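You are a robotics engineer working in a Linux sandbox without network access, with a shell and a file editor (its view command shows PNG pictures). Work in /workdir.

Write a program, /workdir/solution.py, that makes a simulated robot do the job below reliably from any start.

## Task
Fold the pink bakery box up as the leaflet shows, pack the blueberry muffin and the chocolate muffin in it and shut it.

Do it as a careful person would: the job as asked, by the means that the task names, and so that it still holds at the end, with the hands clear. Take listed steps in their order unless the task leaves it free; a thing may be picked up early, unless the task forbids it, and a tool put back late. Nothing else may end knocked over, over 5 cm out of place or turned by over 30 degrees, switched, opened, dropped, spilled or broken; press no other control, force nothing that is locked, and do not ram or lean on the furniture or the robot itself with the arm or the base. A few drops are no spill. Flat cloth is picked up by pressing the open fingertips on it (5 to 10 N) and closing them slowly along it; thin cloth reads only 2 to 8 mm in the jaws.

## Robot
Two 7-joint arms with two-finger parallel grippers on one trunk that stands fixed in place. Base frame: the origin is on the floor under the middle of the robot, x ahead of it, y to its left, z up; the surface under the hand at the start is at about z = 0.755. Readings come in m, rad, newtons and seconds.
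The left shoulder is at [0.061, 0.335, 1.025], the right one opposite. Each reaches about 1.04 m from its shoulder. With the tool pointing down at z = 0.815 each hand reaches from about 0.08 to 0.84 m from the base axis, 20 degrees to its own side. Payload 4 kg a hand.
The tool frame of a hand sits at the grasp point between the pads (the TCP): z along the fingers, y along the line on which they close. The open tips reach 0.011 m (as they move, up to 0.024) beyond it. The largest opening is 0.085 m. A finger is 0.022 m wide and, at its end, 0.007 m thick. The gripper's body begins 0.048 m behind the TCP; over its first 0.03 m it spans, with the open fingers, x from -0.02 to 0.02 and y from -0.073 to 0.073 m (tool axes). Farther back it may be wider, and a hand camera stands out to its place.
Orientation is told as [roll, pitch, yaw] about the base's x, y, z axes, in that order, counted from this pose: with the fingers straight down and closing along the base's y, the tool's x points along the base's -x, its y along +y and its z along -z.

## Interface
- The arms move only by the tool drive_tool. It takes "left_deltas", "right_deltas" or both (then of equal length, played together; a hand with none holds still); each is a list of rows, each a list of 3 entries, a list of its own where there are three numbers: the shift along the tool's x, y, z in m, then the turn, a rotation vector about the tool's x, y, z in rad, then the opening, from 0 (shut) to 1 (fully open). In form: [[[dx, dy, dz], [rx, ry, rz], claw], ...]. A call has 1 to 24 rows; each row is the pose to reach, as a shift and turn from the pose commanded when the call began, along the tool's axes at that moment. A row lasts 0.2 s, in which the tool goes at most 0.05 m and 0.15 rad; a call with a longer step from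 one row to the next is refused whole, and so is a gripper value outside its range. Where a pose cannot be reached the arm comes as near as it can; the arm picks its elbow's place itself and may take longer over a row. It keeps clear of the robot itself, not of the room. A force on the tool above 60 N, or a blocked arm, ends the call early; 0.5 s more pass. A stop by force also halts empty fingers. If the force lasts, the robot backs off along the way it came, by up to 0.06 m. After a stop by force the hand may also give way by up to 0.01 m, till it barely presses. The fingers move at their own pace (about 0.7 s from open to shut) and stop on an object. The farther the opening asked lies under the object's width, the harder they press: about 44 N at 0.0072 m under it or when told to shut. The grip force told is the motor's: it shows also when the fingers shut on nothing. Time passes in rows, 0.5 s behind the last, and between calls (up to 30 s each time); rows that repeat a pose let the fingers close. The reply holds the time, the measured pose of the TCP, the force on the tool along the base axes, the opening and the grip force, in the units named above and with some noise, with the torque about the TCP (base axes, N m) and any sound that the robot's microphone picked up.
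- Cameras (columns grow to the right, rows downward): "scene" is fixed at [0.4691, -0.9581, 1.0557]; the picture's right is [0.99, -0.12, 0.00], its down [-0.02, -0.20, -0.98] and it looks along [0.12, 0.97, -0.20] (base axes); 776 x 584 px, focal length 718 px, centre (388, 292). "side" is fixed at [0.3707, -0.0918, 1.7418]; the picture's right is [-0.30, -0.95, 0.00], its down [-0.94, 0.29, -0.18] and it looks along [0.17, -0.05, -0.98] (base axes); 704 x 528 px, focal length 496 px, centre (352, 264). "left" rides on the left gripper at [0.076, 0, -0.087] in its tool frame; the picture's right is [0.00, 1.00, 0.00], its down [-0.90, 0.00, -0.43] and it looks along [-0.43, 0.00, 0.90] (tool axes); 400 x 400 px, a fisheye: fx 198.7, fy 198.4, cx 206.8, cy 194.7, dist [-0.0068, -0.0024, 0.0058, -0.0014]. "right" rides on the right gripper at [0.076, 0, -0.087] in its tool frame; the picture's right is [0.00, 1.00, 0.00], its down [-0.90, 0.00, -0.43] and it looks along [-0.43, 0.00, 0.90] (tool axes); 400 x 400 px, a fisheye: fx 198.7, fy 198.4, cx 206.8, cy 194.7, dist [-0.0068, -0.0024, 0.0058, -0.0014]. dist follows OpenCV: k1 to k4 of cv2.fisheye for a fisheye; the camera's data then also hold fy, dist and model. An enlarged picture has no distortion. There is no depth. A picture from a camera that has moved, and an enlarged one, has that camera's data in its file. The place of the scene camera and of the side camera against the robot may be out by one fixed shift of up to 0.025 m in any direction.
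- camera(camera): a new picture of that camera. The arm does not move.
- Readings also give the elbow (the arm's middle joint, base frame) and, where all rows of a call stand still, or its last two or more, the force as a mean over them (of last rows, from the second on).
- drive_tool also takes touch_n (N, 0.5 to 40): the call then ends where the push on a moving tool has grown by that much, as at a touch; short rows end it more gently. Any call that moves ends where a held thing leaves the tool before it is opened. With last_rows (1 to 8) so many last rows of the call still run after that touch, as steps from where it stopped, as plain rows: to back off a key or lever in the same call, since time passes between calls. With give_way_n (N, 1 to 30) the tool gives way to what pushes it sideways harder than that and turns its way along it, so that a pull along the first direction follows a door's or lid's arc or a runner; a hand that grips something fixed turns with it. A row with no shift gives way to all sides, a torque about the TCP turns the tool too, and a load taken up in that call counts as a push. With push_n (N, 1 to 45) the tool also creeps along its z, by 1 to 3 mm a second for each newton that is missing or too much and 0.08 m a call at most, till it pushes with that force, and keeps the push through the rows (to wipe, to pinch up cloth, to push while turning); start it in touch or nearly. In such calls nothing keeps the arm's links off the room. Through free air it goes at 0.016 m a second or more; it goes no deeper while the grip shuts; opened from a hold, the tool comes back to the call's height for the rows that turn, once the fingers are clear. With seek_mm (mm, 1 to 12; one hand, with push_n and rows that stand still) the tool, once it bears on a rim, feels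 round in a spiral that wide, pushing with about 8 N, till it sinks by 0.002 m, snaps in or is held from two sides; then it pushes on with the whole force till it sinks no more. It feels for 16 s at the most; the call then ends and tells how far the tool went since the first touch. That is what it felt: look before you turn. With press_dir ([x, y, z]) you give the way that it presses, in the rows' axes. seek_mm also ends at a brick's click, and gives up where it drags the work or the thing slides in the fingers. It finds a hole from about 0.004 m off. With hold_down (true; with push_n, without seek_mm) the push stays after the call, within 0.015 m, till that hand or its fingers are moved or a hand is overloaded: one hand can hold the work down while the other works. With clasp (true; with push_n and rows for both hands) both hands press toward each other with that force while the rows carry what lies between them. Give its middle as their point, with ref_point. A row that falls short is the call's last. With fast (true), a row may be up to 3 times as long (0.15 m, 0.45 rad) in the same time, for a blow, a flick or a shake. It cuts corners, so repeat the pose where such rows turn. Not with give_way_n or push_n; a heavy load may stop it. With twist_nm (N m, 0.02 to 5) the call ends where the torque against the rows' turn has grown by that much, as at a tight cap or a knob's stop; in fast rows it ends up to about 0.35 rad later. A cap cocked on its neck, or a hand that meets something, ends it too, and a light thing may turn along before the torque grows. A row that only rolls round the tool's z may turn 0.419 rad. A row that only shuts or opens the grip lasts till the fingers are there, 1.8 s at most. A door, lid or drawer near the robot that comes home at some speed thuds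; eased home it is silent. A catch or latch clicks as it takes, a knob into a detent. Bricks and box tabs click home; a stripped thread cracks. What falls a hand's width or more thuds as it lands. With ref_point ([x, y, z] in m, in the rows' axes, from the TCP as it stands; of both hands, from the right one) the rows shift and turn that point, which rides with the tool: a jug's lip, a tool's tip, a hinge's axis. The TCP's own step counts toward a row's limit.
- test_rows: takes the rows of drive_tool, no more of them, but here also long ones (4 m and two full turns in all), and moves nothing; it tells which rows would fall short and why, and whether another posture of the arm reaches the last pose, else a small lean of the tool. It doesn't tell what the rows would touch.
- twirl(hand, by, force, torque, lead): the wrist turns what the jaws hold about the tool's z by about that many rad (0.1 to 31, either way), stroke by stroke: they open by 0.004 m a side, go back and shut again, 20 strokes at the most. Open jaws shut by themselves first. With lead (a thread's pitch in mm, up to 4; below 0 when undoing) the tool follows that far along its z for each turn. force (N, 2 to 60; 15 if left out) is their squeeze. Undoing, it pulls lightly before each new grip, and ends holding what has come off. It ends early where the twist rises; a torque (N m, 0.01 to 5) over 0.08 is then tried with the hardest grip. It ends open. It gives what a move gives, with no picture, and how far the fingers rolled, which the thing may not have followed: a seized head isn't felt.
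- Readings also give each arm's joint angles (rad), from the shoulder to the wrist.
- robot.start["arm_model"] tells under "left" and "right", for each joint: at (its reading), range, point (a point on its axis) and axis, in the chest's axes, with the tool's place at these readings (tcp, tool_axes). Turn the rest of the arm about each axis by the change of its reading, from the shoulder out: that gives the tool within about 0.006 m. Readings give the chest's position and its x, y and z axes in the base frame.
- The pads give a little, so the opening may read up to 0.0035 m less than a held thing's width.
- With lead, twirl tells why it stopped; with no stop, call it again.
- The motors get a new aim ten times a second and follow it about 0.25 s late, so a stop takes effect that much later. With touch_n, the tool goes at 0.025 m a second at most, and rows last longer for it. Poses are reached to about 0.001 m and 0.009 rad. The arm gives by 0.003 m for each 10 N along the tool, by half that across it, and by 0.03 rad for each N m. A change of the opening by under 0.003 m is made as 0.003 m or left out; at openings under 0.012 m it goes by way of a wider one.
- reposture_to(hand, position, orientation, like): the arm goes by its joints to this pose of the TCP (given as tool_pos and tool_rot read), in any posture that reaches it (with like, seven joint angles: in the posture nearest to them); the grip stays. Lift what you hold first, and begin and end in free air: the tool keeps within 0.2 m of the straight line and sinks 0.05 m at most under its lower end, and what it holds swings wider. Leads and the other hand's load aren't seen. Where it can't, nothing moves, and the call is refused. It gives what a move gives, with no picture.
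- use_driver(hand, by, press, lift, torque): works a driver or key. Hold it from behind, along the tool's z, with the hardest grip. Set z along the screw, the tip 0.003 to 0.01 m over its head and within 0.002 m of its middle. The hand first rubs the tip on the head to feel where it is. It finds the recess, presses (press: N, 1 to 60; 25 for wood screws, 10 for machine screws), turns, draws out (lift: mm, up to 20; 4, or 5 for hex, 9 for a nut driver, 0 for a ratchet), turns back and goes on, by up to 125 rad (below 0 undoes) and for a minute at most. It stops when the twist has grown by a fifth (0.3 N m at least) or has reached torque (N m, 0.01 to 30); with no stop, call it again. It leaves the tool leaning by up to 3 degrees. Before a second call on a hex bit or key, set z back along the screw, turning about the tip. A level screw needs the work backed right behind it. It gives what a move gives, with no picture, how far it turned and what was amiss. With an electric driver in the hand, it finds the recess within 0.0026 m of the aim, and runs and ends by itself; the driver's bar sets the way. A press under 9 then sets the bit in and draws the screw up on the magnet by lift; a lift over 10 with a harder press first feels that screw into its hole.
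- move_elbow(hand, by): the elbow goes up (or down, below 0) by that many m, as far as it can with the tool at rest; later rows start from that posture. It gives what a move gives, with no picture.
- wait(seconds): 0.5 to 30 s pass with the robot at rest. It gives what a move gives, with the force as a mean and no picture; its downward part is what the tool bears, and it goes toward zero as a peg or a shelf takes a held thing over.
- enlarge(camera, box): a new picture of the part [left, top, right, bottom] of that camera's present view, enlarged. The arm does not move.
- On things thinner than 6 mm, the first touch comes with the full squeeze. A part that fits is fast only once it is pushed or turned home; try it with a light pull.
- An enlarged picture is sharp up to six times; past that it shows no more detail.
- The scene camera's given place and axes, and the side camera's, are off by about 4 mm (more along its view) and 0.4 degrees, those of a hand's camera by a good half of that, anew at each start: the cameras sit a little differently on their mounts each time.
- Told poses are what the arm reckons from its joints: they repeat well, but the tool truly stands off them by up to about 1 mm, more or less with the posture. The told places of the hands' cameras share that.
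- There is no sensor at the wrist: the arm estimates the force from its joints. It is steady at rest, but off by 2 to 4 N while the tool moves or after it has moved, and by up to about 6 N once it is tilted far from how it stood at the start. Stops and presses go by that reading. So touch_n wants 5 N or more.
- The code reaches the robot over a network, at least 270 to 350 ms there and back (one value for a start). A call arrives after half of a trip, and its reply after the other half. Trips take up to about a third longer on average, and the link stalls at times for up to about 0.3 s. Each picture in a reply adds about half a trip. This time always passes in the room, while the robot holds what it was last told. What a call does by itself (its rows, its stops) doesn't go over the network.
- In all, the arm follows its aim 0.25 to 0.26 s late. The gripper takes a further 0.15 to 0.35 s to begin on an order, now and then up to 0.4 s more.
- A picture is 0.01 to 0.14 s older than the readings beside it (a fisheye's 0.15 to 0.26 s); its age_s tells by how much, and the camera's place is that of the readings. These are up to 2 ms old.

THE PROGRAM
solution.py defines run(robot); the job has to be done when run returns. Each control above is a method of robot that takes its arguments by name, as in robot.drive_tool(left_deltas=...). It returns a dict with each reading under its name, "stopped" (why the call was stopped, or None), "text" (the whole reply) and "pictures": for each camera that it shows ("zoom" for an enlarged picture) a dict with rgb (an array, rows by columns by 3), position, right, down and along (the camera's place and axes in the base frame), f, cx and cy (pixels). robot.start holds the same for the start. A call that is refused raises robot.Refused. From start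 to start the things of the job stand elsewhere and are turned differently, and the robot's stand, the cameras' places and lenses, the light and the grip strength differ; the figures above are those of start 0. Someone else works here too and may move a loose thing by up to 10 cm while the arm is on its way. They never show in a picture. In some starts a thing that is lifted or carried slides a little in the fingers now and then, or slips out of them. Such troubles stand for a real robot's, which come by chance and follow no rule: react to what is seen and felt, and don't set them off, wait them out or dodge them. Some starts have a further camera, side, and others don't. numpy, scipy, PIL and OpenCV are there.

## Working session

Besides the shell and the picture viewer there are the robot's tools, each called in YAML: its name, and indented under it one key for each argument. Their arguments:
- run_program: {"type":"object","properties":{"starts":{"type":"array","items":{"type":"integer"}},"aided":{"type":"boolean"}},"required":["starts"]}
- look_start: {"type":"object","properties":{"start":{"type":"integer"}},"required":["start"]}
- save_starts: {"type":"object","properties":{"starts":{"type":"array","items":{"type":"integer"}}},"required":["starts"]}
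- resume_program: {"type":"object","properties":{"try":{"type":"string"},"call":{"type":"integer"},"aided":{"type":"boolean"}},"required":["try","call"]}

Start 0 reads:
time_s: 0.0
left_tool_pos: [0.4475, 0.1054, 1.0854]
left_tool_rot: [0.0, 0.0, 0.0]
left_contact_force: [-0.4, 0.0, -0.3]
left_ft_torque: [0.01, -0.06, 0.0]
left_width: 0.0853
left_grasp_force: 0.0
left_joint angles: [0.23, 0.361, -0.442, 1.323, 0.152, 1.491, 2.482]
left_elbow: [0.2042, 0.302, 1.4192]
right_tool_pos: [0.4597, -0.3759, 1.0333]
right_tool_rot: [0.0, -0.002, 0.002]
right_contact_force: [0.0, -0.2, 0.1]
right_ft_torque: [0.01, 0.0, -0.04]
right_width: 0.0853
right_grasp_force: 0.0
right_joint angles: [0.702, 0.372, 1.148, 1.649, -0.349, 1.346, -2.641]
right_elbow: [0.1871, -0.2349, 1.4151]
chest position: [0.0, 0.0, 1.0248]
chest axes: [[1.0, 0.0004, 0.0], [-0.0004, 1.0, 0.0], [0.0, 0.0, 1.0]]
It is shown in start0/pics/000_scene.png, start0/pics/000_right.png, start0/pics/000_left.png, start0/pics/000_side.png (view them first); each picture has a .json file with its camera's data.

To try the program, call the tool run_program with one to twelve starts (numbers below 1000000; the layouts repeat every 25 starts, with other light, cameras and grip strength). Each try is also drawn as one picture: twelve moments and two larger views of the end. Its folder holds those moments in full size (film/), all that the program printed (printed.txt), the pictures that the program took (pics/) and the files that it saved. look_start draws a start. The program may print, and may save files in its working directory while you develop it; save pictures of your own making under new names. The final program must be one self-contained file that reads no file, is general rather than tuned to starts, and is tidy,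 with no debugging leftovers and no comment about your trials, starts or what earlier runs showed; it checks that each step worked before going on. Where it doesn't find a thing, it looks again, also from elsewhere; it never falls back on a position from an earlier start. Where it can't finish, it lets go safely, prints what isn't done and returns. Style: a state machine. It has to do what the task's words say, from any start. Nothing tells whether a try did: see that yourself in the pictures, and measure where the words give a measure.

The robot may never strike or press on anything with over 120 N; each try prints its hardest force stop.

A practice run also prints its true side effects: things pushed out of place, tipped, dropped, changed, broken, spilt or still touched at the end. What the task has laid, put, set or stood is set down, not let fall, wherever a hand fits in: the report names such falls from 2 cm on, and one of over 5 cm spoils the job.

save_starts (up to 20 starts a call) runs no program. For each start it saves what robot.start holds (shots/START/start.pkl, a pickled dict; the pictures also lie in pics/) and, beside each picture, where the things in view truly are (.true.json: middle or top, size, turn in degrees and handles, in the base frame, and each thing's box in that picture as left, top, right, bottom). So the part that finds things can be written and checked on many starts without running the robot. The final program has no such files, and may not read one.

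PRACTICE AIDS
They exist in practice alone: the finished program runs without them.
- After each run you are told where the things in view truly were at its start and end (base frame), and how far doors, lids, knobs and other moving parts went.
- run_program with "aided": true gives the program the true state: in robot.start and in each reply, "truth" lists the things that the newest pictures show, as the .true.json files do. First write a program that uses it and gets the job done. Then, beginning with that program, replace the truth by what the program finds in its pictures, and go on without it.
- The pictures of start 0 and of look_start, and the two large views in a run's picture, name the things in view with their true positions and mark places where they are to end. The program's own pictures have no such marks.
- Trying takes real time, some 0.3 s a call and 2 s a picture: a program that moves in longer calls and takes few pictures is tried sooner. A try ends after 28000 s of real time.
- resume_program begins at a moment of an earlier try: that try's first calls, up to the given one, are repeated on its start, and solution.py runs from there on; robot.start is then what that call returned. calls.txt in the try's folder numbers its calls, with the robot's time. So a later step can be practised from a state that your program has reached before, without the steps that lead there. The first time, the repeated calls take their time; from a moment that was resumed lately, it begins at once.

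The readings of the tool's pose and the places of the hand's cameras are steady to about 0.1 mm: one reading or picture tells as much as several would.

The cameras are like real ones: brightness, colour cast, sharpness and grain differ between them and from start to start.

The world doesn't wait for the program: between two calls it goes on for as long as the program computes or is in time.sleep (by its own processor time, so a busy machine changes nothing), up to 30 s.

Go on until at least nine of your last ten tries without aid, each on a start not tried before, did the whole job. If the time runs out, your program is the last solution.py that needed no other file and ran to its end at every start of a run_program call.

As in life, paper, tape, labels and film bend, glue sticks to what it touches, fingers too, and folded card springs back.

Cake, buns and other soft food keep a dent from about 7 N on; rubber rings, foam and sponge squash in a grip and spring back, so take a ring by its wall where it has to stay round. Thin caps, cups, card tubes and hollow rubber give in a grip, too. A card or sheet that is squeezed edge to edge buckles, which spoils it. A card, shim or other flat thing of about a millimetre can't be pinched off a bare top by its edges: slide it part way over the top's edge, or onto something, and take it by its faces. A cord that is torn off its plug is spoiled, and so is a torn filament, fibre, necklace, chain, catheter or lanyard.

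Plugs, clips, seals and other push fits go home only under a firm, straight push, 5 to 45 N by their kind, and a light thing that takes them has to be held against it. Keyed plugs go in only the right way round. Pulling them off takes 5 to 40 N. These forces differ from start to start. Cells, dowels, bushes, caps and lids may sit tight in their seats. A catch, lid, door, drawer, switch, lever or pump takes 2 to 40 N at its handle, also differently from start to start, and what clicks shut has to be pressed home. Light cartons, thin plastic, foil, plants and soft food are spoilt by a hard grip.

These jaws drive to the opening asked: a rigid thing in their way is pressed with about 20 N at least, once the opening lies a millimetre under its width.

```bash
cd /workdir; ls -laR . | head -60; cat start0/pics/*.json; nproc; free -g; python3 -V; pip list 2>/dev/null | head -80
```

```text
.:
total 16
drwxr-xr-x  4 agent agent 4096 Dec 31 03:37 .
drwxr-xr-x 22 root  root  4096 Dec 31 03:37 ..
drwxr-xr-x  2 agent agent 4096 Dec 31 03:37 pics
drwxr-xr-x  3 agent agent 4096 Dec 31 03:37 start0

./pics:
total 8
drwxr-xr-x 2 agent agent 4096 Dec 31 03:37 .
drwxr-xr-x 4 agent agent 4096 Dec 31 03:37 ..

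./start0:
total 12
drwxr-xr-x 3 agent agent 4096 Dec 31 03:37 .
drwxr-xr-x 4 agent agent 4096 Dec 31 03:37 ..
drwxr-xr-x 2 agent agent 4096 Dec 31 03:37 pics

./start0/pics:
total 1724
drwxr-xr-x 2 agent agent   4096 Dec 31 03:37 .
drwxr-xr-x 3 agent agent   4096 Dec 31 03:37 ..
-rw-r--r-- 1 agent agent    271 Jan  1  1970 000_left.json
-rw-r--r-- 1 agent agent 228950 Jan  1  1970 000_left.png
-rw-r--r-- 1 agent agent    274 Jan  1  1970 000_right.json
-rw-r--r-- 1 agent agent 254051 Jan  1  1970 000_right.png
-rw-r--r-- 1 agent agent    199 Jan  1  1970 000_scene.json
-rw-r--r-- 1 agent agent 628361 Jan  1  1970 000_scene.png
-rw-r--r-- 1 agent agent    198 Jan  1  1970 000_side.json
-rw-r--r-- 1 agent agent 620698 Jan  1  1970 000_side.png
{"position": [0.3717, 0.1051, 1.1719], "right": [-0.0008, 1.0, -0.0004], "down": [0.9025, 0.0009, 0.4308], "along": [0.4308, 0.0, -0.9025], "f": 198.7, "cx": 206.8, "cy": 194.7, "fy": 198.4, "dist": [-0.0068, -0.0024, 0.0058, -0.0014], "model": "fisheye", "age_s": 0.232}{"position": [0.3835, -0.3757, 1.1203], "right": [-0.0015, 1.0, -0.0005], "down": [0.9017, 0.0015, 0.4323], "along": [0.4323, 0.0001, -0.9017], "f": 198.7, "cx": 206.8, "cy": 194.7, "fy": 198.4, "dist": [-0.0068, -0.0024, 0.0058, -0.0014], "model": "fisheye", "age_s": 0.23}{"position": [0.4691, -0.9581, 1.0557], "right": [0.9927, -0.1208, 0.0], "down": [-0.0247, -0.2032, -0.9788], "along": [0.1182, 0.9717, -0.2047], "f": 718.5, "cx": 388.0, "cy": 292.0, "age_s": 0.039}{"position": [0.3707, -0.0918, 1.7418], "right": [-0.2966, -0.955, 0.0], "down": [-0.9402, 0.292, -0.1755], "along": [0.1676, -0.0521, -0.9845], "f": 496.5, "cx": 352.0, "cy": 264.0, "age_s": 0.032}2
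               total        used        free      shared  buff/cache   available
Mem:               3           0           3           0           0           3
Swap:              0           0           0
Python 3.13.15
```

View /workdir/start0/pics/000_scene.png

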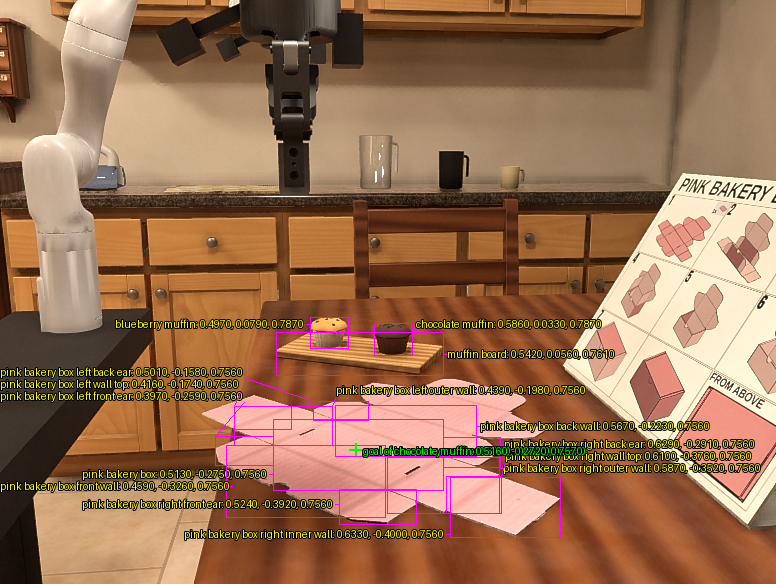

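View /workdir/start0/pics/000_side.png

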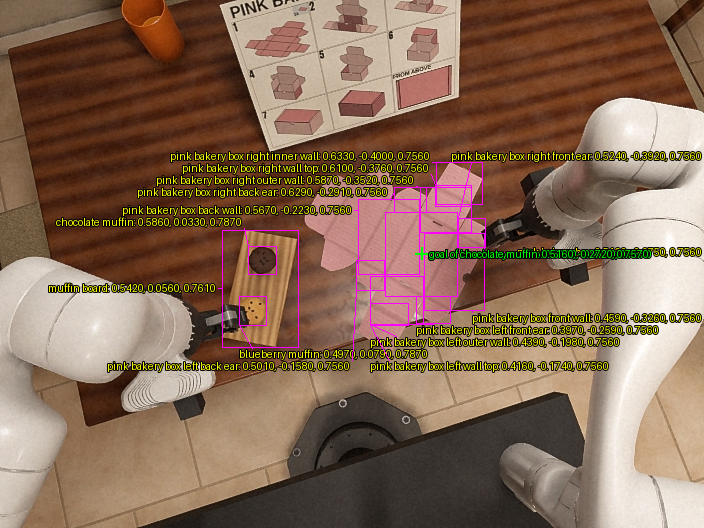

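View /workdir/start0/pics/000_left.png

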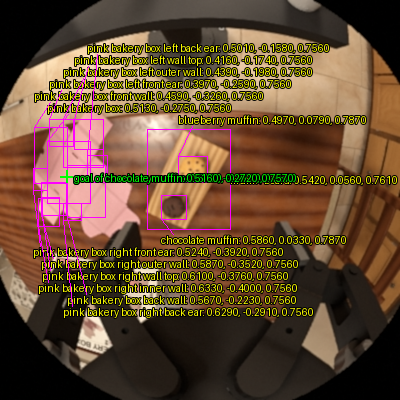

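View /workdir/start0/pics/000_right.png

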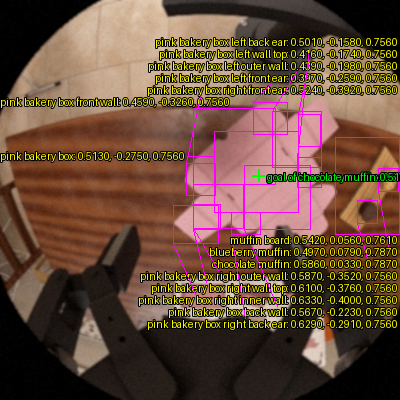

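save_starts:
  starts: [0,1,2,3,4,5,6,7,8,9,10,11,12,13,14,15,16,17,18,19]

```text
shots/0: start.pkl, pics/000_scene.true.json, pics/000_right.true.json, pics/000_left.true.json, pics/000_side.true.json
shots/1: start.pkl, pics/000_scene.true.json, pics/000_right.true.json, pics/000_left.true.json, pics/000_side.true.json
shots/2: start.pkl, pics/000_scene.true.json, pics/000_right.true.json, pics/000_left.true.json, pics/000_side.true.json
shots/3: start.pkl, pics/000_scene.true.json, pics/000_right.true.json, pics/000_left.true.json, pics/000_side.true.json
shots/4: start.pkl, pics/000_scene.true.json, pics/000_right.true.json, pics/000_left.true.json, pics/000_side.true.json
shots/5: start.pkl, pics/000_scene.true.json, pics/000_right.true.json, pics/000_left.true.json, pics/000_side.true.json
shots/6: start.pkl, pics/000_scene.true.json, pics/000_right.true.json, pics/000_left.true.json, pics/000_side.true.json
shots/7: start.pkl, pics/000_scene.true.json, pics/000_right.true.json, pics/000_left.true.json, pics/000_side.true.json
shots/8: start.pkl, pics/000_scene.true.json, pics/000_right.true.json, pics/000_left.true.json, pics/000_side.true.json
shots/9: start.pkl, pics/000_scene.true.json, pics/000_right.true.json, pics/000_left.true.json, pics/000_side.true.json
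shots/10: start.pkl, pics/000_scene.true.json, pics/000_right.true.json, pics/000_left.true.json, pics/000_side.true.json
shots/11: start.pkl, pics/000_scene.true.json, pics/000_right.true.json, pics/000_left.true.json, pics/000_side.true.json
shots/12: start.pkl, pics/000_scene.true.json, pics/000_right.true.json, pics/000_left.true.json, pics/000_side.true.json
shots/13: start.pkl, pics/000_scene.true.json, pics/000_right.true.json, pics/000_left.true.json, pics/000_side.true.json
shots/14: start.pkl, pics/000_scene.true.json, pics/000_right.true.json, pics/000_left.true.json, pics/000_side.true.json
shots/15: start.pkl, pics/000_scene.true.json, pics/000_right.true.json, pics/000_left.true.json, pics/000_side.true.json
shots/16: start.pkl, pics/000_scene.true.json, pics/000_right.true.json, pics/000_left.true.json, pics/000_side.true.json
shots/17: start.pkl, pics/000_scene.true.json, pics/000_right.true.json, pics/000_left.true.json, pics/000_side.true.json
shots/18: start.pkl, pics/000_scene.true.json, pics/000_right.true.json, pics/000_left.true.json, pics/000_side.true.json
shots/19: start.pkl, pics/000_scene.true.json, pics/000_right.true.json, pics/000_left.true.json, pics/000_side.true.json
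```

```bash
cd /workdir; ls -R shots | head -40; cat shots/0/pics/*side*.true.json; python3 -c "
import pickle
d=pickle.load(open('shots/0/start.pkl','rb'))
for k,v in d.items():
    if k!='pictures': print(k,':',v)
"
```

```text
shots:
0
1
10
11
12
13
14
15
16
17
18
19
2
3
4
5
6
7
8
9

shots/0:
pics
start.pkl

shots/0/pics:
000_left.json
000_left.png
000_left.true.json
000_right.json
000_right.png
000_right.true.json
000_scene.json
000_scene.png
000_scene.true.json
000_side.json
000_side.png
000_side.true.json

{"time_s": 0.0, "things": [{"name": "pink bakery box", "centre": [0.513, -0.275, 0.756], "size": [0.151, 0.087, 0.002], "yaw": -46.0, "tilt": 0, "foot_top_z": [0.755, 0.757], "box": [385, 212, 457, 296]}, {"name": "blueberry muffin", "centre": [0.497, 0.079, 0.787], "size": [0.054, 0.054, 0.04], "yaw": 63.0, "tilt": 0, "foot_top_z": [0.767, 0.806], "box": [239, 296, 266, 325]}, {"name": "pink bakery box inside", "top": [0.516, -0.272, 0.757], "size": [0.112, 0.061], "yaw": -46.0}, {"name": "chocolate muffin", "centre": [0.586, 0.033, 0.787], "size": [0.054, 0.054, 0.04], "yaw": 103.0, "tilt": 0, "foot_top_z": [0.767, 0.806], "box": [248, 246, 276, 274]}, {"name": "pink bakery box front wall", "centre": [0.459, -0.326, 0.756], "moves": "turns", "axis": [-0.69, 0.72, 0.0], "pivot": [0.481, -0.305, 0.756], "now": 0.0, "shut_open": [90.0, 0.0], "box": [424, 233, 484, 310]}, {"name": "pink bakery box right front ear", "centre": [0.524, -0.392, 0.756], "handles": [[0.536, -0.399, 0.756]], "moves": "turns", "axis": [-0.72, -0.69, 0.0], "pivot": [0.51, -0.38, 0.756], "now": -0.0, "shut_open": [90.0, 0.0], "box": [458, 218, 485, 247]}, {"name": "pink bakery box right outer wall", "centre": [0.587, -0.352, 0.756], "moves": "turns", "axis": [-0.72, -0.69, 0.0], "pivot": [0.565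, -0.33, 0.756], "now": -0.0, "shut_open": [90.0, 0.0], "box": [420, 187, 471, 232]}, {"name": "pink bakery box left front ear", "centre": [0.397, -0.259, 0.756], "handles": [[0.39, -0.247, 0.756]], "moves": "turns", "axis": [0.72, 0.69, 0.0], "pivot": [0.408, -0.274, 0.756], "now": -0.0, "shut_open": [90.0, 0.0], "box": [416, 296, 450, 323]}, {"name": "pink bakery box right wall top", "centre": [0.61, -0.376, 0.756], "moves": "turns", "axis": [-0.72, -0.69, 0.0], "pivot": [0.608, -0.374, 0.756], "now": -0.0, "shut_open": [90.0, 0.0], "box": [435, 185, 471, 206]}, {"name": "pink bakery box right inner wall", "centre": [0.633, -0.4, 0.756], "handles": [[0.648, -0.416, 0.756]], "moves": "turns", "axis": [-0.72, -0.69, 0.0], "pivot": [0.612, -0.378, 0.756], "now": -0.0, "shut_open": [90.0, 0.0], "box": [436, 162, 482, 204]}, {"name": "pink bakery box left outer wall", "centre": [0.439, -0.198, 0.756], "moves": "turns", "axis": [0.72, 0.69, 0.0], "pivot": [0.46, -0.22, 0.756], "now": -0.0, "shut_open": [90.0, 0.0], "box": [370, 276, 423, 324]}, {"name": "pink bakery box back wall", "centre": [0.567, -0.223, 0.756], "moves": "turns", "axis": [0.69, -0.72, 0.0], "pivot": [0.544, -0.245, 0.756], "now": -0.0, "shut_open": [90.0, 0.0], "box": [358, 199, 419, 274]}, {"name": "pink bakery box right back ear", "centre": [0.629, -0.291, 0.756], "handles": [[0.635, -0.303, 0.756]], "moves": "turns", "axis": [-0.72, -0.69, 0.0], "pivot": [0.618, -0.276, 0.756], "now": 0.0, "shut_open": [90.0, 0.0], "box": [394, 187, 426, 212]}, {"name": "muffin board", "centre": [0.542, 0.056, 0.761], "size": [0.11, 0.22, 0.012], "yaw": -117.0, "tilt": 0, "foot_top_z": [0.755, 0.767], "box": [222, 230, 298, 347]}, {"name": "pink bakery box left wall top", "centre": [0.416, -0.174, 0.756], "moves": "turns",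 "axis": [0.72, 0.69, 0.0], "pivot": [0.417, -0.176, 0.756], "now": -0.0, "shut_open": [90.0, 0.0], "box": [370, 303, 408, 325]}, {"name": "pink bakery box left back ear", "centre": [0.501, -0.158, 0.756], "handles": [[0.49, -0.152, 0.756]], "moves": "turns", "axis": [0.72, 0.69, 0.0], "pivot": [0.516, -0.17, 0.756], "now": 0.0, "shut_open": [90.0, 0.0], "box": [356, 260, 384, 290]}]}stopped : None
text : time_s: 0.0
left_tool_pos: [0.4475, 0.1054, 1.0854]
left_tool_rot: [0.0, 0.0, 0.0]
left_contact_force: [-0.4, 0.0, -0.3]
left_ft_torque: [0.01, -0.06, 0.0]
left_width: 0.0853
left_grasp_force: 0.0
left_joint angles: [0.23, 0.361, -0.442, 1.323, 0.152, 1.491, 2.482]
left_elbow: [0.2042, 0.302, 1.4192]
right_tool_pos: [0.4597, -0.3759, 1.0333]
right_tool_rot: [0.0, -0.002, 0.002]
right_contact_force: [0.0, -0.2, 0.1]
right_ft_torque: [0.01, 0.0, -0.04]
right_width: 0.0853
right_grasp_force: 0.0
right_joint angles: [0.702, 0.372, 1.148, 1.649, -0.349, 1.346, -2.641]
right_elbow: [0.1871, -0.2349, 1.4151]
chest position: [0.0, 0.0, 1.0248]
chest axes: [[1.0, 0.0004, 0.0], [-0.0004, 1.0, 0.0], [0.0, 0.0, 1.0]]
time_s : 0.0
left_tool_pos : [0.4475, 0.1054, 1.0854]
left_tool_rot : [0.0, 0.0, 0.0]
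left_contact_force : [-0.4, 0.0, -0.3]
left_ft_torque : [0.01, -0.06, 0.0]
left_width : 0.0853
left_grasp_force : 0.0
left_joint angles : [0.23, 0.361, -0.442, 1.323, 0.152, 1.491, 2.482]
left_elbow : [0.2042, 0.302, 1.4192]
right_tool_pos : [0.4597, -0.3759, 1.0333]
right_tool_rot : [0.0, -0.002, 0.002]
right_contact_force : [0.0, -0.2, 0.1]
right_ft_torque : [0.01, 0.0, -0.04]
right_width : 0.0853
right_grasp_force : 0.0
right_joint angles : [0.702, 0.372, 1.148, 1.649, -0.349, 1.346, -2.641]
right_elbow : [0.1871, -0.2349, 1.4151]
chest position : [0.0, 0.0, 1.0248]
chest axes : [[1.0, 0.0004, 0.0], [-0.0004, 1.0, 0.0], [0.0, 0.0, 1.0]]
arm_model : {'left': {'at': [0.23073, 0.36163, -0.44139, 1.32296, 0.15237, 1.49034, 2.48203], 'range': [[-3.05433, 3.05433], [-2.19911, 2.19911], [-3.05433, 3.05433], [0.03491, 2.53073], [-3.05433, 3.05433], [-2.04204, 2.04204], [-3.05433, 3.05433]], 'point': [[0.06, 0.33, -0.1284], [0.0612, 0.3352, 0.0], [0.1352, 0.3244, 0.1968], [0.2038, 0.3024, 0.3945], [0.3643, 0.1701, 0.3786], [0.4476, 0.1053, 0.3701], [0.4475, 0.1052, 0.2026]], 'axis': [[0.0, 0.0, -1.0], [0.2287, 0.9735, 0.0], [0.3445, -0.0809, 0.9353], [0.5957, 0.7888, -0.1512], [0.7879, -0.6105, -0.0807], [0.6125, 0.7905, 0.0001], [-0.0002, 0.0003, -1.0]], 'slides': [False, False, False, False, False, False, False], 'tcp': [0.4475, 0.1052, 0.0606], 'tool_axes': [[-1.0, -0.0003, 0.0002], [-0.0003, 1.0, 0.0003], [-0.0002, 0.0003, -1.0]]}, 'right': {'at': [0.70092, 0.37245, 1.14843, 1.64864, -0.34819, 1.34617, -2.64033], 'range': [[-3.05433, 3.05433], [-2.19911, 2.19911], [-3.05433, 3.05433], [0.03491, 2.53073], [-3.05433, 3.05433], [-2.04204, 2.04204], [-3.05433, 3.05433]], 'point': [[0.06, -0.33, -0.1284], [0.0635, -0.3341, 0.0], [0.1261, -0.2896, 0.196], [0.1871, -0.2347, 0.3898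], [0.3679, -0.3268, 0.3416], [0.4586, -0.3761, 0.3181], [0.459, -0.376, 0.1507]], 'axis': [[0.0, 0.0, 1.0], [-0.6449, 0.7643, 0.0], [-0.2781, -0.2347, -0.9314], [0.3849, 0.8612, -0.3319], [-0.8557, 0.4678, 0.2212], [0.4798, 0.8774, 0.0009], [-0.0018, -0.0001, 1.0]], 'slides': [False, False, False, False, False, False, False], 'tcp': [0.4592, -0.376, 0.0086], 'tool_axes': [[-1.0, -0.0009, -0.0018], [-0.0009, 1.0, 0.0001], [0.0018, 0.0001, -1.0]]}}
```

save_starts:
  starts: [20,21,22,23,24,25,26,27,28,29,30,31,32,33,34,35,36,37,38,39]

```text
shots/20: start.pkl, pics/000_scene.true.json, pics/000_right.true.json, pics/000_left.true.json, pics/000_side.true.json
shots/21: start.pkl, pics/000_scene.true.json, pics/000_right.true.json, pics/000_left.true.json, pics/000_side.true.json
shots/22: start.pkl, pics/000_scene.true.json, pics/000_right.true.json, pics/000_left.true.json, pics/000_side.true.json
shots/23: start.pkl, pics/000_scene.true.json, pics/000_right.true.json, pics/000_left.true.json, pics/000_side.true.json
shots/24: start.pkl, pics/000_scene.true.json, pics/000_right.true.json, pics/000_left.true.json, pics/000_side.true.json
shots/25: start.pkl, pics/000_scene.true.json, pics/000_right.true.json, pics/000_left.true.json, pics/000_side.true.json
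shots/26: start.pkl, pics/000_scene.true.json, pics/000_right.true.json, pics/000_left.true.json, pics/000_side.true.json
shots/27: start.pkl, pics/000_scene.true.json, pics/000_right.true.json, pics/000_left.true.json, pics/000_side.true.json
shots/28: start.pkl, pics/000_scene.true.json, pics/000_right.true.json, pics/000_left.true.json, pics/000_side.true.json
shots/29: start.pkl, pics/000_scene.true.json, pics/000_right.true.json, pics/000_left.true.json, pics/000_side.true.json
shots/30: start.pkl, pics/000_scene.true.json, pics/000_right.true.json, pics/000_left.true.json, pics/000_side.true.json
shots/31: start.pkl, pics/000_scene.true.json, pics/000_right.true.json, pics/000_left.true.json, pics/000_side.true.json
shots/32: start.pkl, pics/000_scene.true.json, pics/000_right.true.json, pics/000_left.true.json, pics/000_side.true.json
shots/33: start.pkl, pics/000_scene.true.json, pics/000_right.true.json, pics/000_left.true.json, pics/000_side.true.json
shots/34: start.pkl, pics/000_scene.true.json, pics/000_right.true.json, pics/000_left.true.json, pics/000_side.true.json
shots/35: start.pkl, pics/000_scene.true.json, pics/000_right.true.json, pics/000_left.true.json, pics/000_side.true.json
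shots/36: start.pkl, pics/000_scene.true.json, pics/000_right.true.json, pics/000_left.true.json, pics/000_side.true.json
shots/37: start.pkl, pics/000_scene.true.json, pics/000_right.true.json, pics/000_left.true.json, pics/000_side.true.json
shots/38: start.pkl, pics/000_scene.true.json, pics/000_right.true.json, pics/000_left.true.json, pics/000_side.true.json
shots/39: start.pkl, pics/000_scene.true.json, pics/000_right.true.json, pics/000_left.true.json, pics/000_side.true.json
```

```bash
cd /workdir; cat > show_true.py <<'E'
import json,sys,glob
for s in map(int,sys.argv[1:]):
    T={}
    for f in sorted(glob.glob(f'shots/{s}/pics/*.true.json')):
        for t in json.load(open(f))['things']:
            t.pop('box',None);T[t['name']]=t
    print('==',s)
    for n in sorted(T): print(T[n])
E
python3 show_true.py 0 1; python3 -c "
import numpy,scipy,cv2,PIL;print(numpy.__version__,scipy.__version__,cv2.__version__,PIL.__version__)
"; python3 -c "import mujoco" ; python3 -c "import matplotlib; print(matplotlib.__version__)"; which gcc g++
```

```text
== 0
{'name': 'blueberry muffin', 'centre': [0.497, 0.079, 0.787], 'size': [0.054, 0.054, 0.04], 'yaw': 63.0, 'tilt': 0, 'foot_top_z': [0.767, 0.806]}
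{'name': 'chocolate muffin', 'centre': [0.586, 0.033, 0.787], 'size': [0.054, 0.054, 0.04], 'yaw': 103.0, 'tilt': 0, 'foot_top_z': [0.767, 0.806]}
{'name': 'muffin board', 'centre': [0.542, 0.056, 0.761], 'size': [0.11, 0.22, 0.012], 'yaw': -117.0, 'tilt': 0, 'foot_top_z': [0.755, 0.767]}
{'name': 'pink bakery box', 'centre': [0.513, -0.275, 0.756], 'size': [0.151, 0.087, 0.002], 'yaw': -46.0, 'tilt': 0, 'foot_top_z': [0.755, 0.757]}
{'name': 'pink bakery box back wall', 'centre': [0.567, -0.223, 0.756], 'moves': 'turns', 'axis': [0.69, -0.72, 0.0], 'pivot': [0.544, -0.245, 0.756], 'now': -0.0, 'shut_open': [90.0, 0.0]}
{'name': 'pink bakery box front wall', 'centre': [0.459, -0.326, 0.756], 'moves': 'turns', 'axis': [-0.69, 0.72, 0.0], 'pivot': [0.481, -0.305, 0.756], 'now': 0.0, 'shut_open': [90.0, 0.0]}
{'name': 'pink bakery box inside', 'top': [0.516, -0.272, 0.757], 'size': [0.112, 0.061], 'yaw': -46.0}
{'name': 'pink bakery box left back ear', 'centre': [0.501, -0.158, 0.756], 'handles': [[0.49, -0.152, 0.756]], 'moves': 'turns', 'axis': [0.72, 0.69, 0.0], 'pivot': [0.516, -0.17, 0.756], 'now': 0.0, 'shut_open': [90.0, 0.0]}
{'name': 'pink bakery box left front ear', 'centre': [0.397, -0.259, 0.756], 'handles': [[0.39, -0.247, 0.756]], 'moves': 'turns', 'axis': [0.72, 0.69, 0.0], 'pivot': [0.408, -0.274, 0.756], 'now': -0.0, 'shut_open': [90.0, 0.0]}
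{'name': 'pink bakery box left outer wall', 'centre': [0.439, -0.198, 0.756], 'moves': 'turns', 'axis': [0.72, 0.69, 0.0], 'pivot': [0.46, -0.22, 0.756], 'now': -0.0, 'shut_open': [90.0, 0.0]}
{'name': 'pink bakery box left wall top', 'centre': [0.416, -0.174, 0.756], 'moves': 'turns', 'axis': [0.72, 0.69, 0.0], 'pivot': [0.417, -0.176, 0.756], 'now': -0.0, 'shut_open': [90.0, 0.0]}
{'name': 'pink bakery box right back ear', 'centre': [0.629, -0.291, 0.756], 'handles': [[0.635, -0.303, 0.756]], 'moves': 'turns', 'axis': [-0.72, -0.69, 0.0], 'pivot': [0.618, -0.276, 0.756], 'now': 0.0, 'shut_open': [90.0, 0.0]}
{'name': 'pink bakery box right front ear', 'centre': [0.524, -0.392, 0.756], 'handles': [[0.536, -0.399, 0.756]], 'moves': 'turns', 'axis': [-0.72, -0.69, 0.0], 'pivot': [0.51, -0.38, 0.756], 'now': -0.0, 'shut_open': [90.0, 0.0]}
{'name': 'pink bakery box right inner wall', 'centre': [0.633, -0.4, 0.756], 'handles': [[0.648, -0.416, 0.756]], 'moves': 'turns', 'axis': [-0.72, -0.69, 0.0], 'pivot': [0.612, -0.378, 0.756], 'now': -0.0, 'shut_open': [90.0, 0.0]}
{'name': 'pink bakery box right outer wall', 'centre': [0.587, -0.352, 0.756], 'moves': 'turns', 'axis': [-0.72, -0.69, 0.0], 'pivot': [0.565, -0.33, 0.756], 'now': -0.0, 'shut_open': [90.0, 0.0]}
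{'name': 'pink bakery box right wall top', 'centre': [0.61, -0.376, 0.756], 'moves': 'turns', 'axis': [-0.72, -0.69, 0.0], 'pivot': [0.608, -0.374, 0.756], 'now': -0.0, 'shut_open': [90.0, 0.0]}
== 1
{'name': 'blueberry muffin', 'centre': [0.607, 0.192, 0.787], 'size': [0.054, 0.054, 0.04], 'yaw': -107.0, 'tilt': 0, 'foot_top_z': [0.767, 0.806]}
{'name': 'chocolate muffin', 'centre': [0.511, 0.221, 0.787], 'size': [0.054, 0.054, 0.04], 'yaw': -67.0, 'tilt': 0, 'foot_top_z': [0.767, 0.806]}
{'name': 'muffin board', 'centre': [0.559, 0.207, 0.761], 'size': [0.11, 0.22, 0.012], 'yaw': 73.0, 'tilt': 0, 'foot_top_z': [0.755, 0.767]}
{'name': 'pink bakery box', 'centre': [0.437, -0.045, 0.756], 'size': [0.151, 0.087, 0.002], 'yaw': -103.0, 'tilt': 0, 'foot_top_z': [0.755, 0.757]}
{'name': 'pink bakery box back wall', 'centre': [0.51, -0.062, 0.756], 'moves': 'turns', 'axis': [-0.22, -0.98, 0.0], 'pivot': [0.48, -0.055, 0.756], 'now': -0.0, 'shut_open': [90.0, 0.0]}
{'name': 'pink bakery box front wall', 'centre': [0.365, -0.029, 0.756], 'moves': 'turns', 'axis': [0.22, 0.98, 0.0], 'pivot': [0.395, -0.036, 0.756], 'now': 0.0, 'shut_open': [90.0, 0.0]}
{'name': 'pink bakery box inside', 'top': [0.441, -0.046, 0.757], 'size': [0.112, 0.061], 'yaw': -103.0}
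{'name': 'pink bakery box left back ear', 'centre': [0.528, 0.028, 0.756], 'handles': [[0.528, 0.041, 0.756]], 'moves': 'turns', 'axis': [0.98, -0.22, 0.0], 'pivot': [0.527, 0.009, 0.756], 'now': 0.0, 'shut_open': [90.0, 0.0]}
{'name': 'pink bakery box left inner wall', 'centre': [0.476, 0.123, 0.756], 'handles': [[0.481, 0.146, 0.756]], 'moves': 'turns', 'axis': [0.98, -0.22, 0.0], 'pivot': [0.469, 0.094, 0.756], 'now': -0.0, 'shut_open': [90.0, 0.0]}
{'name': 'pink bakery box lid', 'centre': [0.582, -0.078, 0.756], 'moves': 'turns', 'axis': [-0.22, -0.98, 0.0], 'pivot': [0.54, -0.069, 0.756], 'now': -0.0, 'shut_open': [90.0, 0.0]}
{'name': 'pink bakery box right back ear', 'centre': [0.488, -0.151, 0.756], 'handles': [[0.481, -0.163, 0.756]], 'moves': 'turns', 'axis': [-0.98, 0.22, 0.0], 'pivot': [0.494, -0.134, 0.756], 'now': 0.0, 'shut_open': [90.0, 0.0]}
{'name': 'pink bakery box right front ear', 'centre': [0.346, -0.119, 0.756], 'handles': [[0.347, -0.132, 0.756]], 'moves': 'turns', 'axis': [-0.98, 0.22, 0.0], 'pivot': [0.348, -0.1, 0.756], 'now': -0.0, 'shut_open': [90.0, 0.0]}
{'name': 'pink bakery box right inner wall', 'centre': [0.399, -0.214, 0.756], 'handles': [[0.394, -0.236, 0.756]], 'moves': 'turns', 'axis': [-0.98, 0.22, 0.0], 'pivot': [0.406, -0.185, 0.756], 'now': -0.0, 'shut_open': [90.0, 0.0]}
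{'name': 'pink bakery box right lid wing', 'centre': [0.561, -0.166, 0.756], 'handles': [[0.563, -0.191, 0.756]], 'moves': 'turns', 'axis': [-0.98, 0.22, 0.0], 'pivot': [0.566, -0.144, 0.756], 'now': 0.0, 'shut_open': [90.0, 0.0]}
{'name': 'pink bakery box right outer wall', 'centre': [0.414, -0.15, 0.756], 'moves': 'turns', 'axis': [-0.98, 0.22, 0.0], 'pivot': [0.42, -0.119, 0.756], 'now': -0.0, 'shut_open': [90.0, 0.0]}
{'name': 'pink bakery box right wall top', 'centre': [0.406, -0.182, 0.756], 'moves': 'turns', 'axis': [-0.98, 0.22, 0.0], 'pivot': [0.407, -0.18, 0.756], 'now': -0.0, 'shut_open': [90.0, 0.0]}
2.3.5 1.16.1 4.12.0 12.3.0Traceback (most recent call last):
  File "<string>", line 1, in <module>
    import matplotlib; print(matplotlib.__version__)
    ^^^^^^^^^^^^^^^^^
ModuleNotFoundError: No module named 'matplotlib'
which: no gcc in (/usr/local/sbin:/usr/local/bin:/usr/sbin:/usr/bin:/sbin:/bin)
which: no g++ in (/usr/local/sbin:/usr/local/bin:/usr/sbin:/usr/bin:/sbin:/bin)
```

```bash
cd /workdir; cat > summ.py <<'E'
import json,sys,glob,pickle
import numpy as np
for s in range(40):
    T={}
    for f in sorted(glob.glob(f'shots/{s}/pics/*.true.json')):
        for t in json.load(open(f))['things']:
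            t.pop('box',None);T[t['name']]=t
    d=pickle.load(open(f'shots/{s}/start.pkl','rb'))
    b=T.get('pink bakery box'); m=T.get('muffin board')
    print(s,'box',b['centre'],b['size'],b['yaw'],'board',m and (m['centre'][:2],m['yaw']),[ (n[:4],T[n]['centre'][:2],T[n]['size']) for n in T if 'muffin' in n and 'board' not in n], list(d['pictures']), [n for n in T if 'muffin' not in n and 'pink' not in n])
E
python3 summ.py
python3 - <<'E'
from PIL import Image
import os
os.chdir('/workdir')
for cam in ['side','scene']:
  for k in range(3):
    W=Image.new('RGB',(3*640,3*480))
    for i in range(9):
        s=k*9+i
        p=f'shots/{s}/pics/000_{cam}.png'
        if os.path.exists(p): W.paste(Image.open(p).resize((640,480)),((i%3)*640,(i//3)*480))
    W.save(f'pics/m_{cam}{k}.png')
E
```

```text
0 box [0.513, -0.275, 0.756] [0.151, 0.087, 0.002] -46.0 board ([0.542, 0.056], -117.0) [('blue', [0.497, 0.079], [0.054, 0.054, 0.04]), ('choc', [0.586, 0.033], [0.054, 0.054, 0.04])] ['scene', 'right', 'left', 'side'] []
1 box [0.437, -0.045, 0.756] [0.151, 0.087, 0.002] -103.0 board ([0.559, 0.207], 73.0) [('blue', [0.607, 0.192], [0.054, 0.054, 0.04]), ('choc', [0.511, 0.221], [0.054, 0.054, 0.04])] ['scene', 'right', 'left', 'side'] []
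2 box [0.542, -0.097, 0.756] [0.151, 0.087, 0.002] -108.0 board None [('blue', [0.65, 0.065], [0.054, 0.054, 0.04]), ('choc', [0.651, 0.165], [0.054, 0.054, 0.04])] ['scene', 'right', 'left', 'side'] []
3 box [0.556, -0.213, 0.756] [0.151, 0.087, 0.002] -96.0 board ([0.584, 0.131], -125.0) [('blue', [0.543, 0.16], [0.054, 0.054, 0.04]), ('choc', [0.625, 0.102], [0.054, 0.054, 0.04])] ['scene', 'right', 'left', 'side'] []
4 box [0.472, -0.221, 0.756] [0.151, 0.087, 0.002] -149.0 board ([0.52, 0.104], -99.0) [('blue', [0.47, 0.112], [0.054, 0.054, 0.04]), ('choc', [0.569, 0.097], [0.054, 0.054, 0.04])] ['scene', 'right', 'left', 'side'] []
5 box [0.549, -0.154, 0.756] [0.151, 0.087, 0.002] -65.0 board ([0.61, 0.191], -21.0) [('blue', [0.592, 0.144], [0.054, 0.054, 0.04]), ('choc', [0.627, 0.238], [0.054, 0.054, 0.04])] ['scene', 'right', 'left', 'side'] []
6 box [0.509, -0.11, 0.756] [0.151, 0.087, 0.002] -111.0 board ([0.637, 0.196], 78.0) [('blue', [0.686, 0.186], [0.054, 0.054, 0.04]), ('choc', [0.588, 0.206], [0.054, 0.054, 0.04])] ['scene', 'right', 'left', 'side'] []
7 box [0.645, -0.171, 0.756] [0.151, 0.087, 0.002] -67.0 board ([0.692, 0.124], -77.0) [('blue', [0.643, 0.113], [0.054, 0.054, 0.04]), ('choc', [0.74, 0.135], [0.054, 0.054, 0.04])] ['scene', 'right', 'left', 'side'] []
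8 box [0.499, -0.185, 0.756] [0.151, 0.087, 0.002] -68.0 board ([0.599, 0.194], -137.0) [('blue', [0.564, 0.231], [0.054, 0.054, 0.04]), ('choc', [0.633, 0.158], [0.054, 0.054, 0.04])] ['scene', 'right', 'left', 'side'] []
9 box [0.545, -0.127, 0.756] [0.151, 0.087, 0.002] -34.0 board ([0.587, 0.167], 113.0) [('blue', [0.633, 0.186], [0.054, 0.054, 0.04]), ('choc', [0.541, 0.147], [0.054, 0.054, 0.04])] ['scene', 'right', 'left', 'side'] []
10 box [0.46, -0.143, 0.756] [0.151, 0.087, 0.002] -51.0 board ([0.517, 0.183], -64.0) [('blue', [0.472, 0.162], [0.054, 0.054, 0.04]), ('choc', [0.563, 0.205], [0.054, 0.054, 0.04])] ['scene', 'right', 'left', 'side'] []
11 box [0.492, -0.184, 0.756] [0.151, 0.087, 0.002] -79.0 board ([0.521, 0.182], -99.0) [('blue', [0.472, 0.189], [0.054, 0.054, 0.04]), ('choc', [0.57, 0.174], [0.054, 0.054, 0.04])] ['scene', 'right', 'left', 'side'] []
12 box [0.498, -0.123, 0.756] [0.151, 0.087, 0.002] -74.0 board ([0.521, 0.186], 47.0) [('blue', [0.558, 0.152], [0.054, 0.054, 0.04]), ('choc', [0.485, 0.22], [0.054, 0.054, 0.04])] ['scene', 'right', 'left', 'side'] []
13 box [0.45, -0.239, 0.756] [0.151, 0.087, 0.002] -110.0 board ([0.533, 0.043], -75.0) [('blue', [0.485, 0.03], [0.054, 0.054, 0.04]), ('choc', [0.581, 0.055], [0.054, 0.054, 0.04])] ['scene', 'right', 'left', 'side'] []
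14 box [0.462, -0.096, 0.756] [0.151, 0.087, 0.002] -115.0 board None [('blue', [0.572, 0.134], [0.054, 0.054, 0.04]), ('choc', [0.579, 0.234], [0.054, 0.054, 0.04])] ['scene', 'right', 'left', 'side'] []
15 box [0.523, -0.042, 0.756] [0.151, 0.087, 0.002] -109.0 board ([0.617, 0.242], -118.0) [('blue', [0.573, 0.266], [0.054, 0.054, 0.04]), ('choc', [0.661, 0.219], [0.054, 0.054, 0.04])] ['scene', 'right', 'left', 'side'] []
16 box [0.501, -0.112, 0.756] [0.151, 0.087, 0.002] -78.0 board ([0.499, 0.197], 142.0) [('blue', [0.53, 0.237], [0.054, 0.054, 0.04]), ('choc', [0.468, 0.158], [0.054, 0.054, 0.04])] ['scene', 'right', 'left', 'side'] []
17 box [0.471, -0.234, 0.756] [0.151, 0.087, 0.002] -110.0 board ([0.572, 0.131], 5.0) [('blue', [0.577, 0.081], [0.054, 0.054, 0.04]), ('choc', [0.568, 0.181], [0.054, 0.054, 0.04])] ['scene', 'right', 'left', 'side'] []
18 box [0.45, -0.042, 0.756] [0.151, 0.087, 0.002] -90.0 board ([0.502, 0.218], 113.0) [('blue', [0.548, 0.237], [0.054, 0.054, 0.04]), ('choc', [0.456, 0.199], [0.054, 0.054, 0.04])] ['scene', 'right', 'left', 'side'] []
19 box [0.474, -0.151, 0.756] [0.151, 0.087, 0.002] -80.0 board ([0.579, 0.128], -96.0) [('blue', [0.53, 0.133], [0.054, 0.054, 0.04]), ('choc', [0.629, 0.122], [0.054, 0.054, 0.04])] ['scene', 'right', 'left', 'side'] []
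20 box [0.471, -0.134, 0.756] [0.151, 0.087, 0.002] -104.0 board ([0.536, 0.158], -95.0) [('blue', [0.486, 0.162], [0.054, 0.054, 0.04]), ('choc', [0.586, 0.154], [0.054, 0.054, 0.04])] ['scene', 'right', 'left', 'side'] []
21 box [0.486, -0.151, 0.756] [0.151, 0.087, 0.002] -85.0 board ([0.585, 0.137], 132.0) [('blue', [0.622, 0.17], [0.054, 0.054, 0.04]), ('choc', [0.548, 0.103], [0.054, 0.054, 0.04])] ['scene', 'right', 'left', 'side'] []
22 box [0.506, -0.135, 0.756] [0.151, 0.087, 0.002] -91.0 board ([0.528, 0.157], -96.0) [('blue', [0.478, 0.162], [0.054, 0.054, 0.04]), ('choc', [0.577, 0.152], [0.054, 0.054, 0.04])] ['scene', 'right', 'left', 'side'] []
23 box [0.493, -0.063, 0.756] [0.151, 0.087, 0.002] -52.0 board ([0.546, 0.244], -107.0) [('blue', [0.498, 0.259], [0.054, 0.054, 0.04]), ('choc', [0.594, 0.23], [0.054, 0.054, 0.04])] ['scene', 'right', 'left', 'side'] []
24 box [0.485, -0.242, 0.756] [0.151, 0.087, 0.002] -60.0 board ([0.533, 0.09], -96.0) [('blue', [0.483, 0.095], [0.054, 0.054, 0.04]), ('choc', [0.583, 0.085], [0.054, 0.054, 0.04])] ['scene', 'right', 'left', 'side'] []
25 box [0.513, -0.275, 0.756] [0.151, 0.087, 0.002] -46.0 board ([0.542, 0.056], -117.0) [('blue', [0.497, 0.079], [0.054, 0.054, 0.04]), ('choc', [0.586, 0.033], [0.054, 0.054, 0.04])] ['scene', 'right', 'left', 'side'] []
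26 box [0.437, -0.045, 0.756] [0.151, 0.087, 0.002] -103.0 board ([0.559, 0.207], 73.0) [('blue', [0.607, 0.192], [0.054, 0.054, 0.04]), ('choc', [0.511, 0.221], [0.054, 0.054, 0.04])] ['scene', 'right', 'left', 'side'] []
27 box [0.542, -0.097, 0.756] [0.151, 0.087, 0.002] -108.0 board None [('blue', [0.65, 0.066], [0.054, 0.054, 0.04]), ('choc', [0.651, 0.165], [0.054, 0.054, 0.04])] ['scene', 'right', 'left', 'side'] []
28 box [0.557, -0.212, 0.756] [0.151, 0.087, 0.002] -96.0 board None [('blue', [0.543, 0.16], [0.054, 0.054, 0.04]), ('choc', [0.625, 0.103], [0.054, 0.054, 0.04])] ['scene', 'right', 'left', 'side'] []
29 box [0.472, -0.221, 0.756] [0.151, 0.087, 0.002] -149.0 board ([0.52, 0.104], -99.0) [('blue', [0.47, 0.112], [0.054, 0.054, 0.04]), ('choc', [0.569, 0.097], [0.054, 0.054, 0.04])] ['scene', 'right', 'left', 'side'] []
30 box [0.549, -0.154, 0.756] [0.151, 0.087, 0.002] -65.0 board ([0.61, 0.191], -21.0) [('blue', [0.592, 0.144], [0.054, 0.054, 0.04]), ('choc', [0.627, 0.238], [0.054, 0.054, 0.04])] ['scene', 'right', 'left', 'side'] []
31 box [0.509, -0.109, 0.756] [0.151, 0.087, 0.002] -111.0 board None [('blue', [0.686, 0.186], [0.054, 0.054, 0.04]), ('choc', [0.588, 0.206], [0.054, 0.054, 0.04])] ['scene', 'right', 'left', 'side'] []
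32 box [0.645, -0.171, 0.756] [0.151, 0.087, 0.002] -67.0 board None [('blue', [0.643, 0.113], [0.054, 0.054, 0.04]), ('choc', [0.74, 0.135], [0.054, 0.054, 0.04])] ['scene', 'right', 'left', 'side'] []
33 box [0.499, -0.185, 0.756] [0.151, 0.087, 0.002] -68.0 board ([0.599, 0.194], -137.0) [('blue', [0.565, 0.231], [0.054, 0.054, 0.04]), ('choc', [0.633, 0.158], [0.054, 0.054, 0.04])] ['scene', 'right', 'left', 'side'] []
34 box [0.545, -0.127, 0.756] [0.151, 0.087, 0.002] -34.0 board None [('blue', [0.633, 0.186], [0.054, 0.054, 0.04]), ('choc', [0.541, 0.147], [0.054, 0.054, 0.04])] ['scene', 'right', 'left', 'side'] []
35 box [0.46, -0.143, 0.756] [0.151, 0.087, 0.002] -51.0 board ([0.517, 0.183], -64.0) [('blue', [0.472, 0.162], [0.054, 0.054, 0.04]), ('choc', [0.563, 0.205], [0.054, 0.054, 0.04])] ['scene', 'right', 'left', 'side'] []
36 box [0.492, -0.184, 0.756] [0.151, 0.087, 0.002] -79.0 board None [('blue', [0.472, 0.19], [0.054, 0.054, 0.04]), ('choc', [0.57, 0.174], [0.054, 0.054, 0.04])] ['scene', 'right', 'left', 'side'] []
37 box [0.498, -0.123, 0.756] [0.151, 0.087, 0.002] -74.0 board ([0.521, 0.186], 47.0) [('blue', [0.558, 0.152], [0.054, 0.054, 0.04]), ('choc', [0.485, 0.22], [0.054, 0.054, 0.04])] ['scene', 'right', 'left', 'side'] []
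38 box [0.45, -0.239, 0.756] [0.151, 0.087, 0.002] -110.0 board ([0.533, 0.043], -75.0) [('blue', [0.485, 0.03], [0.054, 0.054, 0.04]), ('choc', [0.581, 0.056], [0.054, 0.054, 0.04])] ['scene', 'right', 'left', 'side'] []
39 box [0.462, -0.096, 0.756] [0.151, 0.087, 0.002] -115.0 board ([0.576, 0.184], -4.0) [('blue', [0.572, 0.134], [0.054, 0.054, 0.04]), ('choc', [0.579, 0.234], [0.054, 0.054, 0.04])] ['scene', 'right', 'left', 'side'] []
```

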